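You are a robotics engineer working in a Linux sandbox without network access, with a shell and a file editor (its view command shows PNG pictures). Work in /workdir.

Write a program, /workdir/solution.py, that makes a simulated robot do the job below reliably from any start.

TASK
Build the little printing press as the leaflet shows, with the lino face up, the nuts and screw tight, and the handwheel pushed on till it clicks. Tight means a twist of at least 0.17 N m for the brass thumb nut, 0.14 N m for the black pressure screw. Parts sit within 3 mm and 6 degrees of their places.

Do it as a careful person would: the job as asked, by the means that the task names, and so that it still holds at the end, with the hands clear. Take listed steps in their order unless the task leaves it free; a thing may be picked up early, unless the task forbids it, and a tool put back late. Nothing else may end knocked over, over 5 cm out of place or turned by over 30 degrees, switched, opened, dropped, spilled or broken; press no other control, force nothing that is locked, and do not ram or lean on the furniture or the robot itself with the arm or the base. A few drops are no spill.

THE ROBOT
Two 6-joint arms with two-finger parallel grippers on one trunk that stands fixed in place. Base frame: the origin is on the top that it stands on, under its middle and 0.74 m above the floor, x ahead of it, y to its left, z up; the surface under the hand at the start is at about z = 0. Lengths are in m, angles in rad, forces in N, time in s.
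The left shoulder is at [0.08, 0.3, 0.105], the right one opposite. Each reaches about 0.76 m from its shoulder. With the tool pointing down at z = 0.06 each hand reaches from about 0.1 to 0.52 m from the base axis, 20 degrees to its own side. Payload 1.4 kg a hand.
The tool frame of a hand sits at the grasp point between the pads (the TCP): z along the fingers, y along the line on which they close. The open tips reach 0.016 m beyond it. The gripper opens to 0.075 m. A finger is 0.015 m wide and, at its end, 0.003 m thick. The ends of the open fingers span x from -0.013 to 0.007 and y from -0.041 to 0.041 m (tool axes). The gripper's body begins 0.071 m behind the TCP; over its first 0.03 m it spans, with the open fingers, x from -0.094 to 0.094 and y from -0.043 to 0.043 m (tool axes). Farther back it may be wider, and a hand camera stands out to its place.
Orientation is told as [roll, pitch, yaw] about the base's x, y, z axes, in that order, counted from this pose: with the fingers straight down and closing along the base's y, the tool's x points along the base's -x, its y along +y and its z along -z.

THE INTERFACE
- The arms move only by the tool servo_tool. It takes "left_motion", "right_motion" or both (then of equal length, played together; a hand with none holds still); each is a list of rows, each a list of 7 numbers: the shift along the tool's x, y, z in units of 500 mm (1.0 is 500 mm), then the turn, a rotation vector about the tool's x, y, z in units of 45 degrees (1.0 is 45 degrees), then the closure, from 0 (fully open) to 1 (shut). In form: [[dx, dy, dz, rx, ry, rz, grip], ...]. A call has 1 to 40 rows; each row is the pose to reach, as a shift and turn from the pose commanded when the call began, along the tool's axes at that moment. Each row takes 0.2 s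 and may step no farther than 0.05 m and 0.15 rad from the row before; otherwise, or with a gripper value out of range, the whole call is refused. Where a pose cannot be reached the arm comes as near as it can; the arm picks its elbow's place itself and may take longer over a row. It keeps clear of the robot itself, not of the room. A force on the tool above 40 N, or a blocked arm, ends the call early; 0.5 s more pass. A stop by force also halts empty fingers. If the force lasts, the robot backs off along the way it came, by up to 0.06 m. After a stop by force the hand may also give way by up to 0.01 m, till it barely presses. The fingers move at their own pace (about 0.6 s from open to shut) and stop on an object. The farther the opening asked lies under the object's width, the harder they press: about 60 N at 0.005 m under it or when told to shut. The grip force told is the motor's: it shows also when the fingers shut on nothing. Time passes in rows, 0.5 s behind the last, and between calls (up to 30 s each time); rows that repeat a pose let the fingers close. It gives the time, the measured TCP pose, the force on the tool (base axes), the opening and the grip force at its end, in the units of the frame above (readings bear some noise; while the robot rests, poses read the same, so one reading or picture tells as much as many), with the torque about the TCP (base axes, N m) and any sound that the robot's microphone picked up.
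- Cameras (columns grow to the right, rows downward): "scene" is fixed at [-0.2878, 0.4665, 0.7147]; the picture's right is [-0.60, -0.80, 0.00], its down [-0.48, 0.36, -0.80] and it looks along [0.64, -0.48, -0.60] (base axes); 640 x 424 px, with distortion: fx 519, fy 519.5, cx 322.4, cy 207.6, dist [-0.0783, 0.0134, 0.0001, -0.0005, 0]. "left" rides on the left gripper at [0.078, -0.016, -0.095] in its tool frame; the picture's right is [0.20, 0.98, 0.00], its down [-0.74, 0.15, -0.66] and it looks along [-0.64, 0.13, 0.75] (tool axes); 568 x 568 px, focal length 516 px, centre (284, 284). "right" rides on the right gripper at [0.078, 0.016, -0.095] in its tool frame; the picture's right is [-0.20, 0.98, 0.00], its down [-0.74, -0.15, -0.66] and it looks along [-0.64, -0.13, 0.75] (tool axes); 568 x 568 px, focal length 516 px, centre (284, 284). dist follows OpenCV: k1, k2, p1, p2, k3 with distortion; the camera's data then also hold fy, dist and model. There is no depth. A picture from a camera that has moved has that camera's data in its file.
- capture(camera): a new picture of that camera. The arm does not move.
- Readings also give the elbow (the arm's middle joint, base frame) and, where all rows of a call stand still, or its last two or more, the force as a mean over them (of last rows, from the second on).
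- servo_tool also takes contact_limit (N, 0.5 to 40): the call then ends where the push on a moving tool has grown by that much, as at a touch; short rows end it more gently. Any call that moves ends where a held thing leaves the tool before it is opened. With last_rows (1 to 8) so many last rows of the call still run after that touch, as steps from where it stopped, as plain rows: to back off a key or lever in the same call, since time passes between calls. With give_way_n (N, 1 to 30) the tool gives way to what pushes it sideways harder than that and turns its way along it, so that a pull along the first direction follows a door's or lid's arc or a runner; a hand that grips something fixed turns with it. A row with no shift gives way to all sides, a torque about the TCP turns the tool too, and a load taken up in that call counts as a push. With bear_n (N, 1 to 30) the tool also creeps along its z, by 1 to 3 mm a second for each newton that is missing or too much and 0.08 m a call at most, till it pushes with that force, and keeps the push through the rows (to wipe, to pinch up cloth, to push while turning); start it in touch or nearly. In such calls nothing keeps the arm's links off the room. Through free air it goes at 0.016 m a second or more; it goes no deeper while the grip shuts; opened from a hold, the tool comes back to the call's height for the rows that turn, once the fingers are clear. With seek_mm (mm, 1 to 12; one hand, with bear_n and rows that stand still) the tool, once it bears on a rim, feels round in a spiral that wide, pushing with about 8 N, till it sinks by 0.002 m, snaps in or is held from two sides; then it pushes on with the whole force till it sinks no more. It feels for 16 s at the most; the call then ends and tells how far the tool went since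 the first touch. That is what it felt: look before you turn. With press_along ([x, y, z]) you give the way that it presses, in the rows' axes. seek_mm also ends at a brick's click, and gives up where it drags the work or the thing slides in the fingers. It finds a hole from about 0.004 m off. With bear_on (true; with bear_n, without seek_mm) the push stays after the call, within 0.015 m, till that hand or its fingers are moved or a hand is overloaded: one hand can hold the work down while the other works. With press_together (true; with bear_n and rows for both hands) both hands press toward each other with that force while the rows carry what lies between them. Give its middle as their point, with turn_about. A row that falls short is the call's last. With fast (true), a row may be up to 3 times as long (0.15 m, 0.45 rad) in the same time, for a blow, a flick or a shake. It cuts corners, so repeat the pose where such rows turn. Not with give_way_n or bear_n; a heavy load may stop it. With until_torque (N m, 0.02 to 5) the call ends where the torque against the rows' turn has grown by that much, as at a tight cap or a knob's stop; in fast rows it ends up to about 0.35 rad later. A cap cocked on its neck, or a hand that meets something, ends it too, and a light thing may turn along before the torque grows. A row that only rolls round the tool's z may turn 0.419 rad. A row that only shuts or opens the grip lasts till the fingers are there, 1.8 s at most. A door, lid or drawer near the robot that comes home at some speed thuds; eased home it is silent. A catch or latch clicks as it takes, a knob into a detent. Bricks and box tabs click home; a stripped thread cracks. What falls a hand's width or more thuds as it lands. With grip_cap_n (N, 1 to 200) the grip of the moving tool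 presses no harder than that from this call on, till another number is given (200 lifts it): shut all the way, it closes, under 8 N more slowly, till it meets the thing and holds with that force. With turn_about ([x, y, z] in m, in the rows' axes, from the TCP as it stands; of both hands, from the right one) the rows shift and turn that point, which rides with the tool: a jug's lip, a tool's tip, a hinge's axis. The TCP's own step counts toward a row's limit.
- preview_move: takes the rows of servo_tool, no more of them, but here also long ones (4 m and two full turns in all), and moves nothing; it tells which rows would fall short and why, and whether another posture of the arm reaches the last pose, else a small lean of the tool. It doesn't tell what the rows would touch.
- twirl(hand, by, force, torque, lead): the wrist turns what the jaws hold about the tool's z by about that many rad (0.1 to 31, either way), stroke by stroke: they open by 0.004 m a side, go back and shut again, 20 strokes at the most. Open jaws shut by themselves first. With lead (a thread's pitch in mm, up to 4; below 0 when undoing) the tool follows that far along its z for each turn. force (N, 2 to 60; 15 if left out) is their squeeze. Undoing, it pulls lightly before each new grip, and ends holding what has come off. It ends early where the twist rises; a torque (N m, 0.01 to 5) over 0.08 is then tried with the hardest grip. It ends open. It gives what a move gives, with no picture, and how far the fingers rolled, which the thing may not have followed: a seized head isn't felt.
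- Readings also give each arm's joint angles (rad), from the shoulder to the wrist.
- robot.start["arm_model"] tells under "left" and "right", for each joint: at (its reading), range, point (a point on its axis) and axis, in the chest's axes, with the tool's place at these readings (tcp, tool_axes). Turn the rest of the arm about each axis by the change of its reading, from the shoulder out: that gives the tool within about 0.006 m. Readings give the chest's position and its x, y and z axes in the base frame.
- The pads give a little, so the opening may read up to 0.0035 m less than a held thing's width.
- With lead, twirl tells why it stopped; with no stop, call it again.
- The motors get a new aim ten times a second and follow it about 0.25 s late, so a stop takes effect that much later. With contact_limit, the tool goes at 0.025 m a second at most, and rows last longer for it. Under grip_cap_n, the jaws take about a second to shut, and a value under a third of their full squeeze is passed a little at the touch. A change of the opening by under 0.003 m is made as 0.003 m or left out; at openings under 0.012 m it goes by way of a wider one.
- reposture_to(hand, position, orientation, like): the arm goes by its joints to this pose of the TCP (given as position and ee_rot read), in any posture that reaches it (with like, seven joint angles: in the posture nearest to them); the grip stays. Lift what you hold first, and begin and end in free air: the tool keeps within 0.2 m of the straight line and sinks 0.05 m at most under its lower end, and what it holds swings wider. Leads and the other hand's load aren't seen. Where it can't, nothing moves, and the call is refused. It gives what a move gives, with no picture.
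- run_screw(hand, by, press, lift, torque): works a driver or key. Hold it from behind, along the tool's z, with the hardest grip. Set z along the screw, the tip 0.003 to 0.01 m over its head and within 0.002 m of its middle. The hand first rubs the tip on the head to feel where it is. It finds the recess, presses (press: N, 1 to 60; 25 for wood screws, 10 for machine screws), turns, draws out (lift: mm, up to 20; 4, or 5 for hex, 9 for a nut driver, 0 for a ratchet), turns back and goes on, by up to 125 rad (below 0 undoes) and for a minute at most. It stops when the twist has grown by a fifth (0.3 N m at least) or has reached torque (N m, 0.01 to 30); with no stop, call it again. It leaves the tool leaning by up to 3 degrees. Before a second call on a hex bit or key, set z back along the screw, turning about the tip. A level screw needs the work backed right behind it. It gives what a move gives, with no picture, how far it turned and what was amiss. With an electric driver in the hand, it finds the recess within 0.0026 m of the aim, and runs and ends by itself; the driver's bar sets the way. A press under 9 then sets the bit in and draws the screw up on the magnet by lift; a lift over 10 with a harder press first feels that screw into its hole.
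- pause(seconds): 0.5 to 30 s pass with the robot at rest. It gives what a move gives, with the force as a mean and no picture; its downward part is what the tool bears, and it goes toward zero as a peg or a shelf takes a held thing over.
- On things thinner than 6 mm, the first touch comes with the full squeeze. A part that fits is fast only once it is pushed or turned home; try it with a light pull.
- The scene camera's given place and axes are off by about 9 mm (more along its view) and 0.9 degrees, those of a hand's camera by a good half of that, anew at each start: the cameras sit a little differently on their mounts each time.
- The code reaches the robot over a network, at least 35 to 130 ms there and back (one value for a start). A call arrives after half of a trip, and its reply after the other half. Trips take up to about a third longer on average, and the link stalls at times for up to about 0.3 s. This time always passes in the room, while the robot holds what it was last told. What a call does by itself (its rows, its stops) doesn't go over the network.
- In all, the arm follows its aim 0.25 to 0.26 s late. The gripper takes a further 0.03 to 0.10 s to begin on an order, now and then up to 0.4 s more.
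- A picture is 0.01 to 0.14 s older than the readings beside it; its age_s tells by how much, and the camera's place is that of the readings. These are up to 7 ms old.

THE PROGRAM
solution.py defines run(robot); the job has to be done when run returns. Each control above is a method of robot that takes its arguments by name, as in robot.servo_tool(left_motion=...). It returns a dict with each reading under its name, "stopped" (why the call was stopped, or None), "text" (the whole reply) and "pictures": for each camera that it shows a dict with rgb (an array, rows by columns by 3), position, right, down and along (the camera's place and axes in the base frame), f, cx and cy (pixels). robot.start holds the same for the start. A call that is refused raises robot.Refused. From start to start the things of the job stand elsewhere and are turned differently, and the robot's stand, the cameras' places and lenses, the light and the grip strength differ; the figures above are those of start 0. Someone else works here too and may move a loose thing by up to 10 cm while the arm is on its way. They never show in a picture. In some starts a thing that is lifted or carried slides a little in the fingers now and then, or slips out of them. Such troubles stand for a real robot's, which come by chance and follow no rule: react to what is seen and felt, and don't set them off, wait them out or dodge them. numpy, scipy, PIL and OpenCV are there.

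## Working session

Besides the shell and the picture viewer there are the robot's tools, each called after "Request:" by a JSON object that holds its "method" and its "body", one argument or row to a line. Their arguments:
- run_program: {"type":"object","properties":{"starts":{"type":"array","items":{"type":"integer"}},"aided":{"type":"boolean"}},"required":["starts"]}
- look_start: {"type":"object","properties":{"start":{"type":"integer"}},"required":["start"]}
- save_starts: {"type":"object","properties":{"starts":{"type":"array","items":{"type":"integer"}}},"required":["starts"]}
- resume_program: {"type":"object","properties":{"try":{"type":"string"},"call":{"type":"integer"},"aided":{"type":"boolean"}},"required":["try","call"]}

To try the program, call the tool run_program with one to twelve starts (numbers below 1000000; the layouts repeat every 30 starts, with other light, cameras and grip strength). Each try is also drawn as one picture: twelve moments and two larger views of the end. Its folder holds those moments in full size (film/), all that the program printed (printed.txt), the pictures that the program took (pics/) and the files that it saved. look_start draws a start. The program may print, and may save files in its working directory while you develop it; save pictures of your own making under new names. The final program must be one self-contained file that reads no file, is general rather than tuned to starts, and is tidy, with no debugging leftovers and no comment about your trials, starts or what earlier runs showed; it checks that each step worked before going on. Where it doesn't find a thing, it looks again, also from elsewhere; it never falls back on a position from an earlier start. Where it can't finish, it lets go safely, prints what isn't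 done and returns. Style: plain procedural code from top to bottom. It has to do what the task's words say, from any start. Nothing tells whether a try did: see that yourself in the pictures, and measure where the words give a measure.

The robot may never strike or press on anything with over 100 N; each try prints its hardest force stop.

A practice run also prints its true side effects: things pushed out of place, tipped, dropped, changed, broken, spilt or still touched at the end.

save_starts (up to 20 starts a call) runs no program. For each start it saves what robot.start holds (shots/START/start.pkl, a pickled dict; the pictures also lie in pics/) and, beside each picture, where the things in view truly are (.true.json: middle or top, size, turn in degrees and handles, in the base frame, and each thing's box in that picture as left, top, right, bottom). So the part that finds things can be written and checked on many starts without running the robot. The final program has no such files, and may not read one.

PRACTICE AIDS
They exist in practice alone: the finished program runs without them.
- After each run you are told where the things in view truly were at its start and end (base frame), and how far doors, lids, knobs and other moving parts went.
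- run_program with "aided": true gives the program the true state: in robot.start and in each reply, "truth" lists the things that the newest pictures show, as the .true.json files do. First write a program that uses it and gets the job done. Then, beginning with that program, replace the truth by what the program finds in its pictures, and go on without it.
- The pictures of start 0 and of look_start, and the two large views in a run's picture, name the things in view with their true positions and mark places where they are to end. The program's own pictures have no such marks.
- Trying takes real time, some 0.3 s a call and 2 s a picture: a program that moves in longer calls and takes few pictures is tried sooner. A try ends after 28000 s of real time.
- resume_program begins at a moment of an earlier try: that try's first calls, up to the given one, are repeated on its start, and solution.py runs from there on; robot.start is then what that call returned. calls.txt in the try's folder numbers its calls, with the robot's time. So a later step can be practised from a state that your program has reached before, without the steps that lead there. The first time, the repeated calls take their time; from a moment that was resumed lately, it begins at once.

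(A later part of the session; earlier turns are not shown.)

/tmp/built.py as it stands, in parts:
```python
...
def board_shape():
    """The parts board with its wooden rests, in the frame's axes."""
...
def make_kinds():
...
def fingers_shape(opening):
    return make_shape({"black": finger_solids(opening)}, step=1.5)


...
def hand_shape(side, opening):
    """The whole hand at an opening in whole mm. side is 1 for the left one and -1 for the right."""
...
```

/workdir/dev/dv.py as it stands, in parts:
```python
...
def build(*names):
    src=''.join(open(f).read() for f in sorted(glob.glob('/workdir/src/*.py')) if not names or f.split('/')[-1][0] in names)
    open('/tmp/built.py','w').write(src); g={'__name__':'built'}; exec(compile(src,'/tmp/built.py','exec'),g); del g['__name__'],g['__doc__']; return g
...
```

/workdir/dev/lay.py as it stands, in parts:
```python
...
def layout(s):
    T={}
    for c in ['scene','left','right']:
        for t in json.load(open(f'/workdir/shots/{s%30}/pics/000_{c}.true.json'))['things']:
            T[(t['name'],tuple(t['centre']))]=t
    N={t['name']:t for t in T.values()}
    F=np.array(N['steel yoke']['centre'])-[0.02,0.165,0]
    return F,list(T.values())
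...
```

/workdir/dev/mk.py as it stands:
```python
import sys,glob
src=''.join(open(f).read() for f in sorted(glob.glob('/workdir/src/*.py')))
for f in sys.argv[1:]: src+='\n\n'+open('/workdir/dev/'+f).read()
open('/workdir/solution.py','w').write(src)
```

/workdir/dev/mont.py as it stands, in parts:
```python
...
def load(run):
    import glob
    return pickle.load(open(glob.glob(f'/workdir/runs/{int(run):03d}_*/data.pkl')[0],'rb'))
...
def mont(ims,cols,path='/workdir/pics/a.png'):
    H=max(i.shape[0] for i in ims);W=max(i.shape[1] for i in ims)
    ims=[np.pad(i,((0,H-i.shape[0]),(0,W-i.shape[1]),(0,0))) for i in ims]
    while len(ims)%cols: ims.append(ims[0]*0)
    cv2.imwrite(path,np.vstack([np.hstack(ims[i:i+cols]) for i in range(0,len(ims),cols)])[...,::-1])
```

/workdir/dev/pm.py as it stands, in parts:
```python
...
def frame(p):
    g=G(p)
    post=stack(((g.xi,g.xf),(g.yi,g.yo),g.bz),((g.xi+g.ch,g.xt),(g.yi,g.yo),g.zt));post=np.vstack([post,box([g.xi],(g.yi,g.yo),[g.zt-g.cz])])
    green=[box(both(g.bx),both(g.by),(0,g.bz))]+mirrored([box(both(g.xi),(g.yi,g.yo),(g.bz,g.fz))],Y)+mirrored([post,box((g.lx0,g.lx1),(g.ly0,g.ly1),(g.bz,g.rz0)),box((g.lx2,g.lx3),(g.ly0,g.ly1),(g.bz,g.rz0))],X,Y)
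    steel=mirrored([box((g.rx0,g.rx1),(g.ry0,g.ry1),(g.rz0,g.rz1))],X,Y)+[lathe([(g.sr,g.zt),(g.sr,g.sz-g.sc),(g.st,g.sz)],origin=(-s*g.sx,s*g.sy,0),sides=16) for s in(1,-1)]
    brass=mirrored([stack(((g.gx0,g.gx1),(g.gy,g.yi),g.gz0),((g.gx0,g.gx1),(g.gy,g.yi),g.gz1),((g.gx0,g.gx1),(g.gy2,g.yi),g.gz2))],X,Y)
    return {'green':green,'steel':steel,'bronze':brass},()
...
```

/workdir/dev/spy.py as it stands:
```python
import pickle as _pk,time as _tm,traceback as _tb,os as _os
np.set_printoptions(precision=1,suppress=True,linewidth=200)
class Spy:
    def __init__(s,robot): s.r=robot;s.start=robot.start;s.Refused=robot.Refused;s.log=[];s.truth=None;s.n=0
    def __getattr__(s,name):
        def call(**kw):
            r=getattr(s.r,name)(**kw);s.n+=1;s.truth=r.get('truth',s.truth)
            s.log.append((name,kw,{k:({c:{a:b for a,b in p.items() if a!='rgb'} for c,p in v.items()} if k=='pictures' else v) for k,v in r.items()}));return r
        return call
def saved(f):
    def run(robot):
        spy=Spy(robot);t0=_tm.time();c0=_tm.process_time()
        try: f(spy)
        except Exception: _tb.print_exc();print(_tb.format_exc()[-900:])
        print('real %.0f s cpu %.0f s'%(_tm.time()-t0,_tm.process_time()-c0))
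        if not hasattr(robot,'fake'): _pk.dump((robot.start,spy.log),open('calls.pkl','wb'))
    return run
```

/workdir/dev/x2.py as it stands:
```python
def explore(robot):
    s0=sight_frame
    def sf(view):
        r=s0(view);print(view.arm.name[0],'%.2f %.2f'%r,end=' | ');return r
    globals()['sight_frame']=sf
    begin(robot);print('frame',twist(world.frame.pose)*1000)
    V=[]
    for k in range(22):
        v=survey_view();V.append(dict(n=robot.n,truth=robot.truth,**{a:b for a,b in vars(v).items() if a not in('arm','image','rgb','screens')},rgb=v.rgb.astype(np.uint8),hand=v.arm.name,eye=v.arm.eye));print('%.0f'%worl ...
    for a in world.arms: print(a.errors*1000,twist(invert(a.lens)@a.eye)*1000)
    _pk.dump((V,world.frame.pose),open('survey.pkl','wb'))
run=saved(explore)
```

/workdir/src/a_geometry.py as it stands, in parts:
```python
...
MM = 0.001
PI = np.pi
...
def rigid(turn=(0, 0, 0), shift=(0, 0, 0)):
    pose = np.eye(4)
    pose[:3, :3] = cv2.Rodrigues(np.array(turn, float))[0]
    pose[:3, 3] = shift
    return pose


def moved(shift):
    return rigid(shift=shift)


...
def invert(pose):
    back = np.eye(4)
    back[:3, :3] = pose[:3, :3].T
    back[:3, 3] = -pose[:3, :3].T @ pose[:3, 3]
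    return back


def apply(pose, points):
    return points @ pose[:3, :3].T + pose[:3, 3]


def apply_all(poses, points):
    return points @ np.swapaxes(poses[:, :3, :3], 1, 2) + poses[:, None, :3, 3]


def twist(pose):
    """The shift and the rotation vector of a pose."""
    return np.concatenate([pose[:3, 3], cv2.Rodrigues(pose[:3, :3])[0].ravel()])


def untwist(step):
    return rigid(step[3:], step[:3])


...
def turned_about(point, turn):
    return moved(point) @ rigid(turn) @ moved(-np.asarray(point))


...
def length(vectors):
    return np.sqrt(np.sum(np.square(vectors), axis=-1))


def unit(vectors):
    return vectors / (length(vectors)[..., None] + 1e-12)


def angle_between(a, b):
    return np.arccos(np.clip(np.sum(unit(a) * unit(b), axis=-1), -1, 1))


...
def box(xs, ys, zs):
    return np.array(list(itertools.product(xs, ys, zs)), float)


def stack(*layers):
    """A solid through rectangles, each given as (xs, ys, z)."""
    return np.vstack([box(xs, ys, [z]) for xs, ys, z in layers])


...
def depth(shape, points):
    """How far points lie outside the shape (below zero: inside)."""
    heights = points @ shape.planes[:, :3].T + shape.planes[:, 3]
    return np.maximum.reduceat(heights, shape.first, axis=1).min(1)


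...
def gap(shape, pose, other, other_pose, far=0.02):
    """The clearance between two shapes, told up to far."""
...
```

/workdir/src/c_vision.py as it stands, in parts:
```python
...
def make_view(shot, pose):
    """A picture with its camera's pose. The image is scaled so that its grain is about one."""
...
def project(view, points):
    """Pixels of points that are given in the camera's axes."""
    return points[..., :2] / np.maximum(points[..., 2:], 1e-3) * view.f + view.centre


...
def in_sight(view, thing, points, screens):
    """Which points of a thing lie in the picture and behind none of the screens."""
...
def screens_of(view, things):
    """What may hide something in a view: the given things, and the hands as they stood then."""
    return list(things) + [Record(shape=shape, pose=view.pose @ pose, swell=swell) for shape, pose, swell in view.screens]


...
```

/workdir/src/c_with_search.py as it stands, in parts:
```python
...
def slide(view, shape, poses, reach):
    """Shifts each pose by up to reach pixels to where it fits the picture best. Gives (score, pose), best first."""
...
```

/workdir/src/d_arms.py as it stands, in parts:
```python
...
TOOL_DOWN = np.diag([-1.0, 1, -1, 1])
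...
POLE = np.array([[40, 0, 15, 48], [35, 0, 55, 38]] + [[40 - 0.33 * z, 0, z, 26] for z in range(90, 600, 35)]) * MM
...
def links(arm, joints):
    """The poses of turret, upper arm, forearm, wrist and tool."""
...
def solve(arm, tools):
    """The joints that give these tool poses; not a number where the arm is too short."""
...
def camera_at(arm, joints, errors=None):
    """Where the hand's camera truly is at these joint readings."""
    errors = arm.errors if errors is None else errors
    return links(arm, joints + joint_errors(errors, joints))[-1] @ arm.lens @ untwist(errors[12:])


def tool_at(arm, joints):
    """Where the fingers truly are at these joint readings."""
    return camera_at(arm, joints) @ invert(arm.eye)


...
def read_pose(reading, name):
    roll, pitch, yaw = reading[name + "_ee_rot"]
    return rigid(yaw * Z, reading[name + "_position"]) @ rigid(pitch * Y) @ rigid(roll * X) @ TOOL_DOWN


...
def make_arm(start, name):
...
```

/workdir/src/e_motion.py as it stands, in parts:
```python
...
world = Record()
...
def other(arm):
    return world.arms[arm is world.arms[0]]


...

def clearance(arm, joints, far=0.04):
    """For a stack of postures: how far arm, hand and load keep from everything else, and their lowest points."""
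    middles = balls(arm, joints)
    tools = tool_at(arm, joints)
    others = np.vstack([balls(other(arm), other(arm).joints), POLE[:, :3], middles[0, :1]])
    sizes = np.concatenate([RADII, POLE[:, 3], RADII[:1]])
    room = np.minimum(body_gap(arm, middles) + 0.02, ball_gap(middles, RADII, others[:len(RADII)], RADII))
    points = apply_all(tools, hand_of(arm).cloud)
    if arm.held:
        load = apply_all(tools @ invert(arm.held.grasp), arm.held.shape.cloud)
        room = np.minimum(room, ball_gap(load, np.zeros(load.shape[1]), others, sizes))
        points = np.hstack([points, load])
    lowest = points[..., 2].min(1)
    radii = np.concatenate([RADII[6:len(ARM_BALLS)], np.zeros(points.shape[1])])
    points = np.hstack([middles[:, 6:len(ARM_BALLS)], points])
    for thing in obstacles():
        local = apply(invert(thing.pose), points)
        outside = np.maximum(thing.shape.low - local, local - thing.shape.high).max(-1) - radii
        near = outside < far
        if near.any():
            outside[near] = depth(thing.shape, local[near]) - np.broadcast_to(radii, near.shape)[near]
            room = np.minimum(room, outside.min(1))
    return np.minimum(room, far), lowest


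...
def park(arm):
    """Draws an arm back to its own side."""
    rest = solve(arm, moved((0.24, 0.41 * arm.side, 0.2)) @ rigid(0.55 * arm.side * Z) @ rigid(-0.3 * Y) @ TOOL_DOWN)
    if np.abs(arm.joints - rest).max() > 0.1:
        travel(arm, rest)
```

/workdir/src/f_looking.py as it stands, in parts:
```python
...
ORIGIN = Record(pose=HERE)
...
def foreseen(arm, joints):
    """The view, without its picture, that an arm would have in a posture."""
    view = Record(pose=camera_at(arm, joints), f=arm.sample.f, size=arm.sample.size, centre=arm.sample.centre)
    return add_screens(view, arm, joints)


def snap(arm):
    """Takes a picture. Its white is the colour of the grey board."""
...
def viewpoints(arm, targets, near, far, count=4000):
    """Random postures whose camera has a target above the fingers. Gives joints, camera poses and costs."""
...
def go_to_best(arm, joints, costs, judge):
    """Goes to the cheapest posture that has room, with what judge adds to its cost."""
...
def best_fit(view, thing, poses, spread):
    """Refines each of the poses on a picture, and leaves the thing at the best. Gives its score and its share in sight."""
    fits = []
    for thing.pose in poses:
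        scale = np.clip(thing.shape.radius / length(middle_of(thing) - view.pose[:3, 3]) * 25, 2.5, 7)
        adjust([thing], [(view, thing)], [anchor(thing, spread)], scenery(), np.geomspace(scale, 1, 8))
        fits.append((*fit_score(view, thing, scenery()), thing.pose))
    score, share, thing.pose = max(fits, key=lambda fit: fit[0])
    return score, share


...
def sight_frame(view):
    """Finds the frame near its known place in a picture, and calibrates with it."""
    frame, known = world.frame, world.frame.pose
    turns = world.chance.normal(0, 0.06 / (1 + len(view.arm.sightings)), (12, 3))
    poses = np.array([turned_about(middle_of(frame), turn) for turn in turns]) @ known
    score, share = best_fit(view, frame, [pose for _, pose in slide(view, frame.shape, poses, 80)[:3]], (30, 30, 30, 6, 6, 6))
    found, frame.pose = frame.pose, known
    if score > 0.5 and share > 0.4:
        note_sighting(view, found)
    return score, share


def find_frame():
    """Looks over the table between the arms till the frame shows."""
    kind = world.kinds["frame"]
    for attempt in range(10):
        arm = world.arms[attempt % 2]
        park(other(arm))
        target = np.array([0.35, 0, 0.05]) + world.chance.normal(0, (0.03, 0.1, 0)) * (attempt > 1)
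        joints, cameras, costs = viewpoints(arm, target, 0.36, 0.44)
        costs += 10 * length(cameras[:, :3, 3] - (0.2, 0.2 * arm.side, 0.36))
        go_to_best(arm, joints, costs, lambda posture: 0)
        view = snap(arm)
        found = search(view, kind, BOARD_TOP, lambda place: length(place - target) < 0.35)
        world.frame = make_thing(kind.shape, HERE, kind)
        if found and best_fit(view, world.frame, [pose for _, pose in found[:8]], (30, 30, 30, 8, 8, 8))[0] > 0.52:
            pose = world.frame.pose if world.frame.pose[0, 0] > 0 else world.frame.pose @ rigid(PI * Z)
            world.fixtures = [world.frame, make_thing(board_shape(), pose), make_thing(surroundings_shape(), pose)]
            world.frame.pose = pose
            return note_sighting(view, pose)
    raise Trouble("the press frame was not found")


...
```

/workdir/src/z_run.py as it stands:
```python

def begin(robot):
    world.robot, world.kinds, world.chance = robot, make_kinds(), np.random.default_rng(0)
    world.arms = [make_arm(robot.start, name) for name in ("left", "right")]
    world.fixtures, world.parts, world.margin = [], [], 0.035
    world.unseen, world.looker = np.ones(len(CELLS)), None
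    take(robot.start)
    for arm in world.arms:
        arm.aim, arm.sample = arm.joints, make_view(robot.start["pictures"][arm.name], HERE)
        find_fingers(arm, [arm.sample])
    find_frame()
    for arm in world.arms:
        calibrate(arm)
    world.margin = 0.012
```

Request:
{"method": "run_program", "body": {
  "starts": [3],
  "aided": true
}}

```text
start 3: the program ran to its end; ended at 3 s after 1 calls; force stops 0; side effects: none; picture: runs/015_start3/film.png
truly, at the start (base frame, m): bronze fork bearing middle [0.151, 0.137, 0.018], turned 166.0 degrees; black pressure block middle [0.492, 0.21, 0.014], turned -86.0 degrees; bronze fork bearing middle [0.141, 0.082, 0.018], turned -5.0 degrees; steel roller middle [0.26, -0.287, 0.026], turned 158.0 degrees; press bed middle [0.39, 0.22, 0.021], turned -90.0 degrees; lino block middle [0.195, -0.05, 0.01], turned -89.0 degrees; black rubber roller middle [0.35, -0.275, 0.026], turned 174.0 degrees; steel yoke middle [0.4, 0.085, 0.021], turned -90.0 degrees; green bridge plate middle [0.461, -0.304, 0.023], turned 165.0 degrees; brass thumb nut middle [0.504, -0.47, 0.01], turned -166.0 degrees; brass thumb nut middle [0.508, -0.39, 0.013], turned -70.0 degrees; black pressure screw middle [0.397, 0.286, 0.03], turned -152.0 degrees; red handwheel middle [0.326, -0.392, 0.034], turned -180.0 degrees; press frame middle [0.38, -0.08, 0.079], turned -90.0 degrees; press parts board middle [0.36, -0.08, 0.015], turned -90.0 degrees; blue relief ink can middle [0.562, 0.58, 0.027], turned -90.0 degrees
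truly, at the end (base frame, m): bronze fork bearing middle [0.151, 0.137, 0.018], turned 166.0 degrees; black pressure block middle [0.492, 0.21, 0.014], turned -86.0 degrees; bronze fork bearing middle [0.141, 0.082, 0.018], turned -5.0 degrees; steel roller middle [0.26, -0.287, 0.026], turned 158.0 degrees; press bed middle [0.39, 0.22, 0.021], turned -90.0 degrees; lino block middle [0.195, -0.05, 0.01], turned -89.0 degrees; black rubber roller middle [0.35, -0.275, 0.026], turned 174.0 degrees; steel yoke middle [0.4, 0.085, 0.021], turned -90.0 degrees; green bridge plate middle [0.461, -0.304, 0.023], turned 165.0 degrees; brass thumb nut middle [0.504, -0.47, 0.01], turned -166.0 degrees; brass thumb nut middle [0.508, -0.39, 0.013], turned -70.0 degrees; black pressure screw middle [0.397, 0.286, 0.03], turned -152.0 degrees; red handwheel middle [0.326, -0.392, 0.034], turned -180.0 degrees; folded red t-shirt middle [0.3, -0.615, 0.031], turned -89.0 degrees; folded red t-shirt middle [0.31, -0.611, 0.01], turned -91.0 degrees; blue relief ink can middle [0.562, 0.58, 0.027], turned -90.0 degrees
Traceback (most recent call last):
  File "solution.py", line 1183, in run
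    try: f(spy)
         ~^^^^^
  File "solution.py", line 1195, in explore
    begin(robot);print('frame',twist(world.frame.pose)*1000)
    ~~~~~^^^^^^^
  File "solution.py", line 1165, in begin
    find_frame()
    ~~~~~~~~~~^^
  File "solution.py", line 1095, in find_frame
    go_to_best(arm, joints, costs, lambda posture: 0)
    ~~~~~~~~~~^^^^^^^^^^^^^^^^^^^^^^^^^^^^^^^^^^^^^^^
  File "solution.py", line 988, in go_to_best
    raise Trouble("the %s arm finds no place to look from" % arm.name)
<run_path>.Trouble: the left arm finds no place to look from
Traceback (most recent call last):
  File "solution.py", line 1183, in run
    try: f(spy)
         ~^^^^^
  File "solution.py", line 1195, in explore
    begin(robot);print('frame',twist(world.frame.pose)*1000)
    ~~~~~^^^^^^^
  File "solution.py", line 1165, in begin
    find_frame()
    ~~~~~~~~~~^^
  File "solution.py", line 1095, in find_frame
    go_to_best(arm, joints, costs, lambda posture: 0)
    ~~~~~~~~~~^^^^^^^^^^^^^^^^^^^^^^^^^^^^^^^^^^^^^^^
  File "solution.py", line 988, in go_to_best
    raise Trouble("the %s arm finds no place to look from" % arm.name)
<run_path>.Trouble: the left arm finds no place to look from

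real 3 s cpu 1 s
```

```bash
cd /workdir; sed -i 's/def clearance(arm, joints, far=0.04)/def clearance(arm, joints, far=0.05)/' src/e_motion.py
cat > dev/fake.py <<'E'
# kinematic stand-in for the simulator, with a plain renderer
from dv import *
from lay import layout
NAMES={'bronze fork bearing':'bearing','black pressure block':'block','steel roller':'steel roller','black rubber roller':'rubber roller','press bed':'bed','lino block':'lino','steel yoke':'yoke','green bridge plate':'bridge','brass thumb nut':'nut','black pressure screw':'screw','red handwheel':'handwheel'}
G=build('a','b','c','d');globals().update(G)
KINDS=make_kinds();BOARD=board_shape()
def truth_pose(t):
    k=KINDS[NAMES[t['name']]];y=np.radians(t['yaw']);R=rigid(Z*(y+PI/2));n=k.name
    if n in('steel roller','rubber roller','handwheel'): R=np.eye(4)
    elif t['tilt']>3: R=R@rigid(X*np.radians(t['tilt']))
    if n=='bearing' and t['tilt']>60 and t['centre'][2]>0.0175-0.006*(t['centre'][0]<0.16): R=rigid(Z*y)@rigid(Y*PI/2)
    P=moved(t['centre'])@R@moved(-k.shape.centre*(n!='steel roller'))
    return k,P
def true_things(s):
    F,T=layout(s);F=moved([F[0],F[1],0.006]);P=[]
    for t in T:
        if t['name'] in NAMES:
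            k,pose=truth_pose(t)
            if not any(p.kind is k and length(p.pose[:3,3]-pose[:3,3])<0.005 for p in P): P.append(Record(kind=k,shape=k.shape,pose=pose))
    return F,P
COL=dict(green=(20,70,45),steel=(150,145,135),bronze=(130,80,35),brass=(170,140,50),black=(18,18,20),red=(150,25,20),wood=(190,155,105),print=(150,140,125),grey=(105,105,102))
def render(cam,things,f=516.4):
    uv=np.stack(np.meshgrid(np.arange(568.),np.arange(568.)),-1);D=np.dstack([(uv-283.5)/f,np.ones((568,568))]).astype(np.float32)
    W=D@cam[:3,:3].T;zb=np.where(W[...,2]<-1e-3,-cam[2,3]/np.minimum(W[...,2],-1e-3),9);im=np.zeros((568,568,3))+(175,140,95)
    for t in things:
        rel=invert(cam)@t.pose;back=invert(rel);ends=list(t.shape.first)+[None]
        for i,sol in enumerate(t.shape.solids):
            p=apply(rel,sol)
            if p[:,2].max()<0.01: continue
            u=p[:,:2]/np.maximum(p[:,2:],0.005)*f+283.5;a=np.floor(u.min(0)).clip(0,568).astype(int);b=np.ceil(u.max(0)+1).clip(0,568).astype(int)
            if (b<=a).any(): continue
            sl=np.s_[a[1]:b[1],a[0]:b[0]];pl=t.shape.planes[ends[i]:ends[i+1]].astype(np.float32);n=pl[:,:3]@back[:3,:3].astype(np.float32)
            s=D[sl]@n.T;s[np.abs(s)<1e-9]=1e-9;m=-(pl[:,:3]@back[:3,3]+pl[:,3]).astype(np.float32)/s;e=np.where(s<0,m,0);k=e.argmax(2);e=e.max(2);hit=(e<np.where(s>0,m,9).min(2))&(e<zb[sl])&(e>0.005)
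            tint=t.shape.tint[np.abs((t.shape.skin[:,:3]@pl[:,:3].T+pl[:,3]).max(1)).argmin()]
            sh=0.7+0.42*(pl[:,:3]@t.pose[:3,:3].T)@unit(np.array([-.5,.35,.8]));zb[sl][hit]=e[hit];im[sl][hit]=sh[k[hit],None]*COL[tint]
    return (cv2.GaussianBlur(im,(0,0),0.8)+np.random.normal(0,1.5,im.shape)).clip(0,255).astype(np.uint8)
class Fake:
    fake=True
    class Refused(Exception): pass
    def __init__(s,n,blind=False):
        rng=s.rng=np.random.default_rng(n);st=pickle.load(open(f'/workdir/shots/{n%30}/start.pkl','rb'));s.A={};s.blind=blind;s.rows=0;s.pics=0;s.warned=set()
        F,s.parts=true_things(n);s.fix=[Record(shape=KINDS['frame'].shape,pose=F,kind=KINDS['frame']),Record(shape=BOARD,pose=F,kind=Record(name='board'))];s.F=F;s.seats=[]
        for h in('left','right'):
            a=s.A[h]=make_arm(st,h);a.joints=solve(a,read_pose(st,h));a.cmd=links(a,a.joints+rng.normal(0,.003,6))[-1];a.opening=0.075
            a.errors=rng.normal(size=18)*([.03]*6+[.03]*6+[.003,.003,.005]+[.004]*3);a.eye=a.lens@untwist(a.errors[12:]);a.force=np.zeros(3)
        s.start={**st,**s.read(),'pictures':{h:s.capture(h)['pictures'][h] for h in s.A}}
    def read(s,text='',stopped=None):
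        r=dict(text=text,stopped=stopped)
        for h,a in s.A.items():
            P=links(a,a.joints)[-1];L=P@TOOL_DOWN
            r.update({h+'_position':P[:3,3].round(4),h+'_ee_rot':np.round([np.arctan2(L[2,1],L[2,2]),-np.arcsin(L[2,0]),np.arctan2(L[1,0],L[0,0])],3),h+'_gripper_width':a.opening,h+'_wrist_force':a.force,h+'_wrist_torque':np.zeros(3),h+'_grasp_force':0})
        return r
    def capture(s,camera):
        a=s.A[camera];s.pics+=1;C=links(a,a.joints)[-1]@a.lens
        hands=[Record(shape=fingers_shape(round(b.opening*1000)) if b is a else hand_shape(b.side,5*round(b.opening*200)),pose=tool_at(b,b.joints)) for b in s.A.values()]
        s.last=render(camera_at(a,a.joints),s.fix+s.parts+hands)
        return dict(pictures={camera:dict(rgb=s.last,position=C[:3,3],right=C[:3,0],down=C[:3,1],along=C[:3,2],f=516.4,cx=284.,cy=284.)})
    def pause(s,seconds): return s.read()
    def watch(s,a):
        T=tool_at(a,a.joints)
        for t in s.fix+s.parts:
            if t is a.held: continue
            for nm,sh,P in [('hand',hand_shape(a.side,5*int(np.ceil(a.opening*200))),T)]+([(a.held.kind.name,a.held.shape,a.held.pose)] if a.held else []):
                g=gap(t.shape,t.pose,sh,P,0.001)
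                if g<-0.002 and (nm,t.kind.name) not in s.warned: s.warned.add((nm,t.kind.name));print('  !! %s %s hits %s by %.1f'%(a.name,nm,t.kind.name,-g*1000))
    def fingers(s,a,want):
        T=tool_at(a,a.joints)
        if a.held and want>a.opening+0.001:
            p,a.held=a.held,None;a.opening=want
            for kind,seat in s.seats:
                if kind==p.kind.name:
                    for tw in p.kind.twins:
                        d=invert(s.F@seat)@p.pose@tw;e=apply(d,p.shape.centre)-p.shape.centre;ax=Y if kind=='handwheel' else Z
                        if length(np.cross(e,ax))<0.003 and abs(e@ax)<0.06 and length(twist(d)[3:])<0.16: p.pose=s.F@seat;return
            up=max([u for v in p.kind.ups for u in(v,-v)],key=lambda u:(p.pose[:3,:3]@u)[2]) if not p.kind.round else min([p.kind.axis,-p.kind.axis,unit(p.pose[2,:3]-p.kind.axis*(p.pose[2,:3]@p.kind.axis))],key=lambda u:-(p.pose[:3,:3]@u)[2])
            c=apply(p.pose,p.shape.centre);w=p.pose[:3,:3]@up;p.pose=turned_about(c,unit(np.cross(w,Z))*angle_between(w,Z))@p.pose
            l=c-s.F[:3,3];dz=(0.006 if -.17<l[0]<.13 and abs(l[1])<.38 else 0)-apply(p.pose,p.shape.corners)[:,2].min();p.pose=moved(dz*Z)@p.pose;print('  (put %s down, drop %.0f)'%(p.kind.name,-dz*1000));return
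        if a.held: return
        if want<a.opening:
            for p in s.parts:
                q=apply(invert(T)@p.pose,np.vstack([p.shape.hull_points,p.shape.skin[:,:3]]));q=q[(q[:,0]<0.008)&(q[:,0]>-0.006-0.9*(0.016-q[:,2]))&(q[:,2]<0.016)&(q[:,2]>-0.035)&(abs(q[:,1])<a.opening/2+0.001)]
                if len(q) and np.ptp(q[:,1])>want:
                    a.opening=np.ptp(q[:,1]);a.held=p;p.grasp=moved(-Y*(q[:,1].max()+q[:,1].min())/2)@invert(T)@p.pose;p.pose=T@p.grasp;return
        a.opening=want
    def servo_tool(s,left_motion=None,right_motion=None,**kw):
        a=s.A['left' if left_motion else 'right'];rows=np.array(left_motion or right_motion);assert 0<len(rows)<=40 and np.isfinite(rows).all();s.rows+=len(rows)
        P=[a.cmd]+[a.cmd@untwist(r[:6]*([.5]*3+[PI/4]*3)) for r in rows];text=''
        for u,v in zip(P,P[1:]):
            d=twist(invert(u)@v)
            if length(d[:3])>0.05 or length(d[3:])>0.15: raise s.Refused('step %s'%d)
        for k,(r,T) in enumerate(zip(rows,P[1:])):
            q=solve(a,T)
            if not ((q>a.limits[:,0]-[0,0,.4,0,.3,0])&(q<a.limits[:,1]+[0,0,0,0,.3,0])).all(): print('  !! out of reach',q);text='out of reach';break
            a.cmd=T;a.joints=q+s.rng.normal(0,0.0006,6)
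            if a.held:
                a.held.pose=tool_at(a,a.joints)@a.held.grasp
                for kind,seat in s.seats:
                    ax=-Y if kind=='handwheel' else Z;e=apply(a.held.pose,a.held.shape.centre)-apply(s.F@seat,a.held.shape.centre)
                    if kind==a.held.kind.name and length(np.cross(e,ax))<0.004 and -0.05<e@ax<0:
                        a.joints=solve(a,moved(-ax*(e@ax))@T);a.held.pose=tool_at(a,a.joints)@a.held.grasp
            s.fingers(a,0.075*(1-r[6]))
            if k%2==0: s.watch(a)
        return s.read(text)
if __name__=='__main__':
    import subprocess
    src=''.join(open(f).read() for f in sorted(glob.glob('/workdir/src/*.py')))+''.join('\n\n'+open('/workdir/dev/'+f).read() for f in sys.argv[2:])
    open('/tmp/sol.py','w').write(src)
    for n in sys.argv[1].split(','):
        g={'__name__':'sol'};exec(compile(src,'/tmp/sol.py','exec'),g);r=Fake(int(n));r.seats=g.get('SEATS',[]);print('== start',n);g['run'](r);print('rows',r.rows,'pictures',r.pics)
E
mkdir -p /tmp/w; cd /tmp/w; export OMP_NUM_THREADS=1; time python /workdir/dev/fake.py 3 spy.py x2.py 2>&1 | tail -20
```

```text
== start 3
l 0.72 0.96 | l 0.74 0.93 | l 0.76 0.97 | l 0.74 0.99 | l 0.73 0.94 | l 0.69 0.98 | r 0.76 1.00 | r 0.81 0.99 | r 0.83 0.98 | r 0.76 1.00 | r 0.73 0.98 | r 0.77 1.00 | r 0.84 0.97 | frame [380.5 -79.8   5.7  -0.1  -0.3   0.4]
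1765 1665 1588 1522 1429 1401 1361 1322 1298 1274 1155 1069 967 919 856 834 817 810 789 780 759 756 [-59.3  -7.3 -24.2  97.2   7.  -10.    0.  -18.6 -32.8  -1.9   7.9   0.    2.9  -0.7  -0.3   5.6   2.   -1.8] [ 2.7 -0.6  0.4  7.8  3.4 -2.2]
[-26.4  -9.5  23.   14.7   3.4  16.9  -0.   32.9 -16.  -34.   10.6  -0.   -0.9  -3.4   0.3   0.2   3.5   4.9] [-1.2 -3.3  0.4  1.3  4.2  3.4]
real 18 s cpu 18 s
rows 758 pictures 38
real	0m18.592s
user	0m17.855s
sys	0m0.854s
```

```bash
cd /workdir; python dev/mk.py spy.py x2.py
```

```text
(no output)
```

Request:
{"method": "run_program", "body": {
  "starts": [3,20],
  "aided": true
}}

```text
start 3: the program ran to its end; ended at 216 s after 98 calls; force stops 0; side effects: none; picture: runs/016_start3/film.png
truly, at the start (base frame, m): bronze fork bearing middle [0.151, 0.137, 0.018], turned 166.0 degrees; black pressure block middle [0.492, 0.21, 0.014], turned -86.0 degrees; bronze fork bearing middle [0.141, 0.082, 0.018], turned -5.0 degrees; steel roller middle [0.26, -0.287, 0.026], turned 158.0 degrees; press bed middle [0.39, 0.22, 0.021], turned -90.0 degrees; lino block middle [0.195, -0.05, 0.01], turned -89.0 degrees; black rubber roller middle [0.35, -0.275, 0.026], turned 174.0 degrees; steel yoke middle [0.4, 0.085, 0.021], turned -90.0 degrees; green bridge plate middle [0.461, -0.304, 0.023], turned 165.0 degrees; brass thumb nut middle [0.504, -0.47, 0.01], turned -166.0 degrees; brass thumb nut middle [0.508, -0.39, 0.013], turned -70.0 degrees; black pressure screw middle [0.397, 0.286, 0.03], turned -152.0 degrees; red handwheel middle [0.326, -0.392, 0.034], turned -180.0 degrees; press frame middle [0.38, -0.08, 0.079], turned -90.0 degrees; press parts board middle [0.36, -0.08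, 0.015], turned -90.0 degrees; blue relief ink can middle [0.562, 0.58, 0.027], turned -90.0 degrees
truly, at the end (base frame, m): bronze fork bearing middle [0.151, 0.137, 0.018], turned 166.0 degrees; black pressure block middle [0.492, 0.21, 0.014], turned -86.0 degrees; bronze fork bearing middle [0.141, 0.082, 0.018], turned -5.0 degrees; steel roller middle [0.26, -0.287, 0.026], turned 158.0 degrees; press bed middle [0.39, 0.22, 0.021], turned -90.0 degrees; lino block middle [0.195, -0.05, 0.01], turned -89.0 degrees; black rubber roller middle [0.35, -0.275, 0.026], turned 174.0 degrees; steel yoke middle [0.4, 0.085, 0.021], turned -90.0 degrees; green bridge plate middle [0.461, -0.304, 0.023], turned 165.0 degrees; brass thumb nut middle [0.504, -0.47, 0.01], turned -166.0 degrees; brass thumb nut middle [0.508, -0.39, 0.013], turned -70.0 degrees; black pressure screw middle [0.397, 0.286, 0.03], turned -152.0 degrees; red handwheel middle [0.326, -0.392, 0.034], turned -180.0 degrees; press frame middle [0.38, -0.08, 0.079], turned -90.0 degrees; press parts board middle [0.36, -0.08, 0.015], turned -90.0 degrees; press leaflet middle [0.627, -0.013, 0.133], turned -91.0 degrees
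l 0.77 0.99 | l 0.78 0.96 | l 0.78 0.99 | l 0.76 1.00 | l 0.76 1.00 | l 0.75 0.98 | l 0.75 1.00 | r 0.79 1.00 | r 0.57 0.96 | r 0.78 1.00 | r 0.75 1.00 | r 0.79 0.95 | r 0.79 0.95 | frame [374.7 -81.8   5.8  -0.3   4.   -7.8]
1785 1672 1599 1519 1449 1408 1371 1345 1276 1264 1151 1055 990 925 846 795 753 738 729 725 721 720 [-15.4  -1.5  -7.6  17.2 -27.   -6.7  -0.    4.3  34.5   8.    4.9   0.   -0.6   3.5   4.5   5.8  -2.7  -2.2] [ 0.4  3.3  4.9  6.5 -5.6 -7.7]
[-14.6   9.1   4.6  40.4 -12.9 -25.    0.   11.9 -10.2   9.7 -25.   -0.    8.1   0.6   1.9  -1.6   1.3  -5.9] [ 8.   0.5  1.3 -5.4  2.9  9.7]
real 186 s cpu 16 s

start 20: the program ran to its end; ended at 227 s after 101 calls; force stops 0; side effects: none; picture: runs/016_start20/film.png
truly, at the start (base frame, m): bronze fork bearing middle [0.196, 0.12, 0.019], turned 26.0 degrees; bronze fork bearing middle [0.176, -0.051, 0.009], turned -167.0 degrees; black pressure block middle [0.497, -0.039, 0.014], turned -151.0 degrees; steel roller middle [0.26, -0.337, 0.026], turned 154.0 degrees; press bed middle [0.39, 0.17, 0.021], turned -90.0 degrees; lino block middle [0.2, 0.191, 0.011], turned 76.0 degrees; black rubber roller middle [0.35, -0.325, 0.026], turned 174.0 degrees; steel yoke middle [0.4, 0.035, 0.021], turned -90.0 degrees; green bridge plate middle [0.429, -0.408, 0.018], turned -76.0 degrees; brass thumb nut middle [0.373, -0.523, 0.007], turned 10.0 degrees; brass thumb nut middle [0.452, -0.516, 0.01], turned 68.0 degrees; black pressure screw middle [0.455, 0.054, 0.021], turned -146.0 degrees; red handwheel middle [0.326, -0.442, 0.034], turned -180.0 degrees; press frame middle [0.38, -0.13, 0.079], turned -90.0 degrees; press parts board middle [0.36, -0.13, 0.015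], turned -90.0 degrees; blue relief ink can middle [0.562, 0.53, 0.027], turned -90.0 degrees
truly, at the end (base frame, m): black pressure block middle [0.508, 0.159, 0.014], turned -127.0 degrees; bronze fork bearing middle [0.176, -0.051, 0.009], turned -167.0 degrees; black pressure block middle [0.497, -0.039, 0.014], turned -151.0 degrees; steel roller middle [0.26, -0.337, 0.026], turned 154.0 degrees; press bed middle [0.39, 0.17, 0.021], turned -90.0 degrees; black rubber roller middle [0.35, -0.325, 0.026], turned 174.0 degrees; steel yoke middle [0.4, 0.035, 0.021], turned -90.0 degrees; green bridge plate middle [0.429, -0.408, 0.018], turned -76.0 degrees; brass thumb nut middle [0.373, -0.523, 0.007], turned 10.0 degrees; brass thumb nut middle [0.452, -0.516, 0.01], turned 68.0 degrees; black pressure screw middle [0.455, 0.054, 0.021], turned -146.0 degrees; red handwheel middle [0.326, -0.442, 0.034], turned -180.0 degrees; press frame middle [0.38, -0.13, 0.079], turned -90.0 degrees; press parts board middle [0.36, -0.13, 0.015], turned -90.0 degrees; press leaflet middle [0.632, -0.09, 0.133], turned -91.0 degrees; blue relief ink can middle [0.562, 0.53, 0.027], turned -90.0 degrees
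l 0.81 0.97 | l 0.80 0.99 | l 0.80 0.99 | l 0.78 1.00 | l 0.78 1.00 | l 0.80 1.00 | l 0.77 0.97 | r 0.80 1.00 | r 0.48 0.98 | r 0.76 0.95 | r 0.79 1.00 | r 0.56 0.96 | r 0.79 0.99 | r 0.80 0.99 | frame [ 385.5 -120.1    6.4   -0.5    1.8   29.6]
1773 1691 1607 1531 1462 1417 1387 1363 1343 1324 1313 1247 1117 1022 969 880 857 847 816 804 800 797 [ 27.5 -10.8   2.8  34.2  -9.2  -5.2  -0.   18.8  10.3   9.6   6.    0.   -0.2  -0.2   2.9  -2.5   2.3   1.9] [ 0.2 -0.8  3.5 -0.6 -0.  -3.6]
[ 20.8  -0.6  -0.1 -22.3  -7.8 -14.6  -0.   50.5 -35.3 -26.8 -49.8   0.    0.2   0.5  -0.8   2.9  -0.5  -1.4] [-2.1  0.7 -1.1  6.1 10.1  0.1]
real 195 s cpu 16 s
```

```bash
cd /workdir/dev; cat > sv.py <<'E'
from fake import *
G=build();globals().update(G)
def survey(run):
    V,F=pickle.load(open(glob.glob(f'/workdir/runs/{run}/survey.pkl')[0],'rb'));out=[]
    for d in V:
        v=make_view(dict(rgb=d['rgb'],f=d['f'],cx=284,cy=284),d['pose']);v.white=d['white'];v.balls=d['balls'];v.screens=[(fingers_shape(75),invert(d['eye']),0.0007)];v.hand=d['hand'];v.joints=d['joints']
        T=d['truth'];v.truth=[t for t in (T['things'] if isinstance(T,dict) else T or []) if t['name'] in NAMES];out.append(v)
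    return out,F
if __name__=='__main__':
    V,F=survey(sys.argv[1]);print([v.white.astype(int).tolist() for v in V[::3]])
    mont([cv2.resize(v.rgb.astype(np.uint8)[:380],None,fx=.5,fy=.5,interpolation=cv2.INTER_AREA)[::-1,::-1] for v in V[:20]],5)
E
python sv.py 016_start20
```

```text
[[139, 142, 142], [117, 119, 119], [133, 138, 138], [141, 146, 146], [113, 115, 115], [131, 137, 136], [95, 99, 97], [117, 122, 118]]
```

View /workdir/pics/a.png

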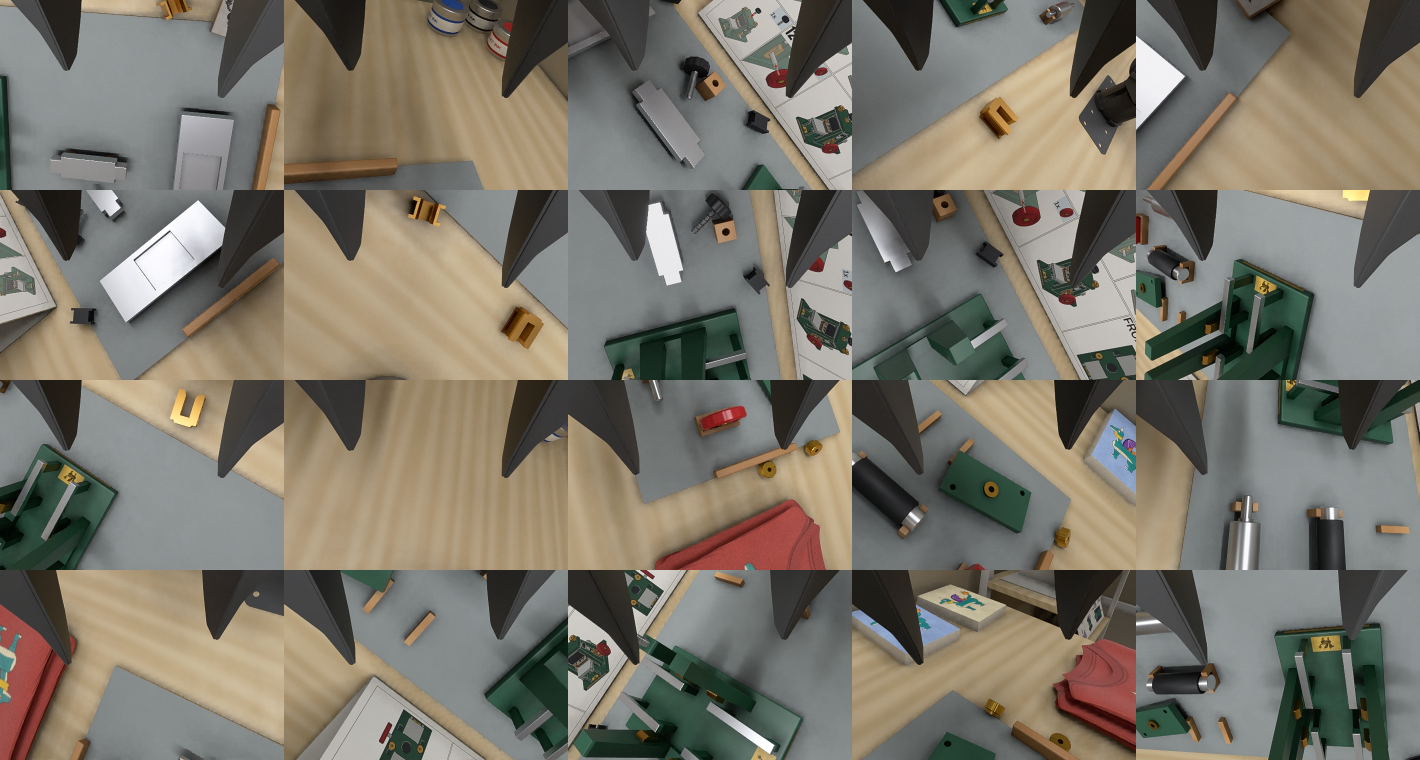

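```bash
cd /workdir; cat > src/g_finding.py <<'E'

# ---------------------------------------------------------------- finding the parts

CELLS = box(np.arange(0, 600, 20), np.arange(-620, 621, 20), [20]) * MM


def promise(places):
    """How likely a part lies at these places: most of all on the board, and between it and the robot."""
    board, surroundings = world.fixtures[1:]
    local = apply(invert(board.pose), places)
    beyond = np.maximum(np.abs(local[:, :2] - (-0.07, 0)) - (0.24, 0.41), 0)
    taken = (depth(surroundings.shape, local) < 0) | (np.abs(local[:, :2]) < (0.08, 0.05)).all(1)
    for base in [POLE[0]] + [arm.base for arm in world.arms]:
        taken |= length(places[:, :2] - base[:2]) < 0.06
    return np.exp(-length(beyond) / 0.02) * ~taken


def cells_in_sight(view):
    """The table's cells that a view shows well, with the room round them."""
    near = (length(CELLS - view.pose[:3, 3]) < 0.45) & (unit(view.pose[:3, 3] - CELLS)[:, 2] > 0.5)
    near[near] = in_sight(view, ORIGIN, CELLS[near], screens_of(view, [world.frame]))
    return cv2.erode(near.reshape(30, -1).astype(np.uint8), np.ones((3, 3))).ravel() > 0


def survey_view():
    """A picture of as much as possible of the table that still needs a look."""
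    choices = []
    for arm in world.arms:
        targets = CELLS[world.chance.choice(len(CELLS), 3000, p=world.unseen / world.unseen.sum())]
        joints, cameras, costs = viewpoints(arm, targets, 0.27, 0.36)
        pixels = project(arm.sample, apply_all(np.linalg.inv(cameras), CELLS))
        ways = cameras[:, None, :3, 3] - CELLS
        shown = (np.abs(pixels - (284, 130)) < (240, 100)).all(2) & (length(ways) < 0.43) & (unit(ways)[..., 2] > 0.55)
        choices.append((arm, joints, costs, shown @ world.unseen * (1 + 0.5 * (arm is world.looker))))
    arm, joints, costs, worth = max(choices, key=lambda choice: choice[3].max(initial=0))
    world.looker, weights = arm, world.unseen * 15 / worth.max()
    park(other(arm))
    ranks = (costs - worth * 15 / worth.max()).argsort().argsort()
    go_to_best(arm, joints, ranks * 0.002, lambda posture: -weights @ cells_in_sight(foreseen(arm, posture)))
    view = snap(arm)
    world.unseen *= np.where(cells_in_sight(view), 0.1, 1)
    world.unseen *= 1 - 0.3 * np.exp(-(length(np.cross(unit(CELLS - view.pose[:3, 3]), view.pose[:3, 2])) / 0.4) ** 2)
    return view
E
python - <<'E'
s=open('/workdir/src/z_run.py').read()
s=s.replace("    world.unseen, world.looker = np.ones(len(CELLS)), None\n","").replace("    world.margin = 0.012\n","    world.margin, world.unseen, world.looker = 0.012, promise(CELLS), None\n")
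open('/workdir/src/z_run.py','w').write(s)
s=open('/workdir/src/f_looking.py').read()
s=s.replace('''    turns = world.chance.normal(0, 0.06 / (1 + len(view.arm.sightings)), (12, 3))''','''    turns = world.chance.normal(0, 0.07 / np.sqrt(1 + len(view.arm.sightings)), (40, 3))''')
s=s.replace("slide(view, frame.shape, poses, 80)[:3]]","slide(view, frame.shape, poses, 80)[:4]]").replace("if score > 0.5 and share > 0.4:","if score > 0.65 and share > 0.4:").replace("8, 8))[0] > 0.52:","8, 8))[0] > 0.65:")
s=s.replace("np.geomspace(scale, 1, 8))","np.geomspace(scale, 1, 10))")
open('/workdir/src/f_looking.py','w').write(s)
E
cd /tmp/w;  python /workdir/dev/fake.py 20 spy.py x2.py 2>&1 | tail -6; cd /workdir; python dev/mk.py spy.py x2.py
```

```text
    cameras[:, :3] = np.stack([right, np.cross(ways, right), ways, targets - ways * world.chance.uniform(near, far, (count, 1))], 2)
                                                                   ~~~~~~~~^~~~~~~~~~~~~~~~~~~~~~~~~~~~~~~~~~~~~~~~~~~~~~~~~~~~
ValueError: operands could not be broadcast together with shapes (3000,3) (4000,3) 

real 15 s cpu 26 s
rows 264 pictures 16
```

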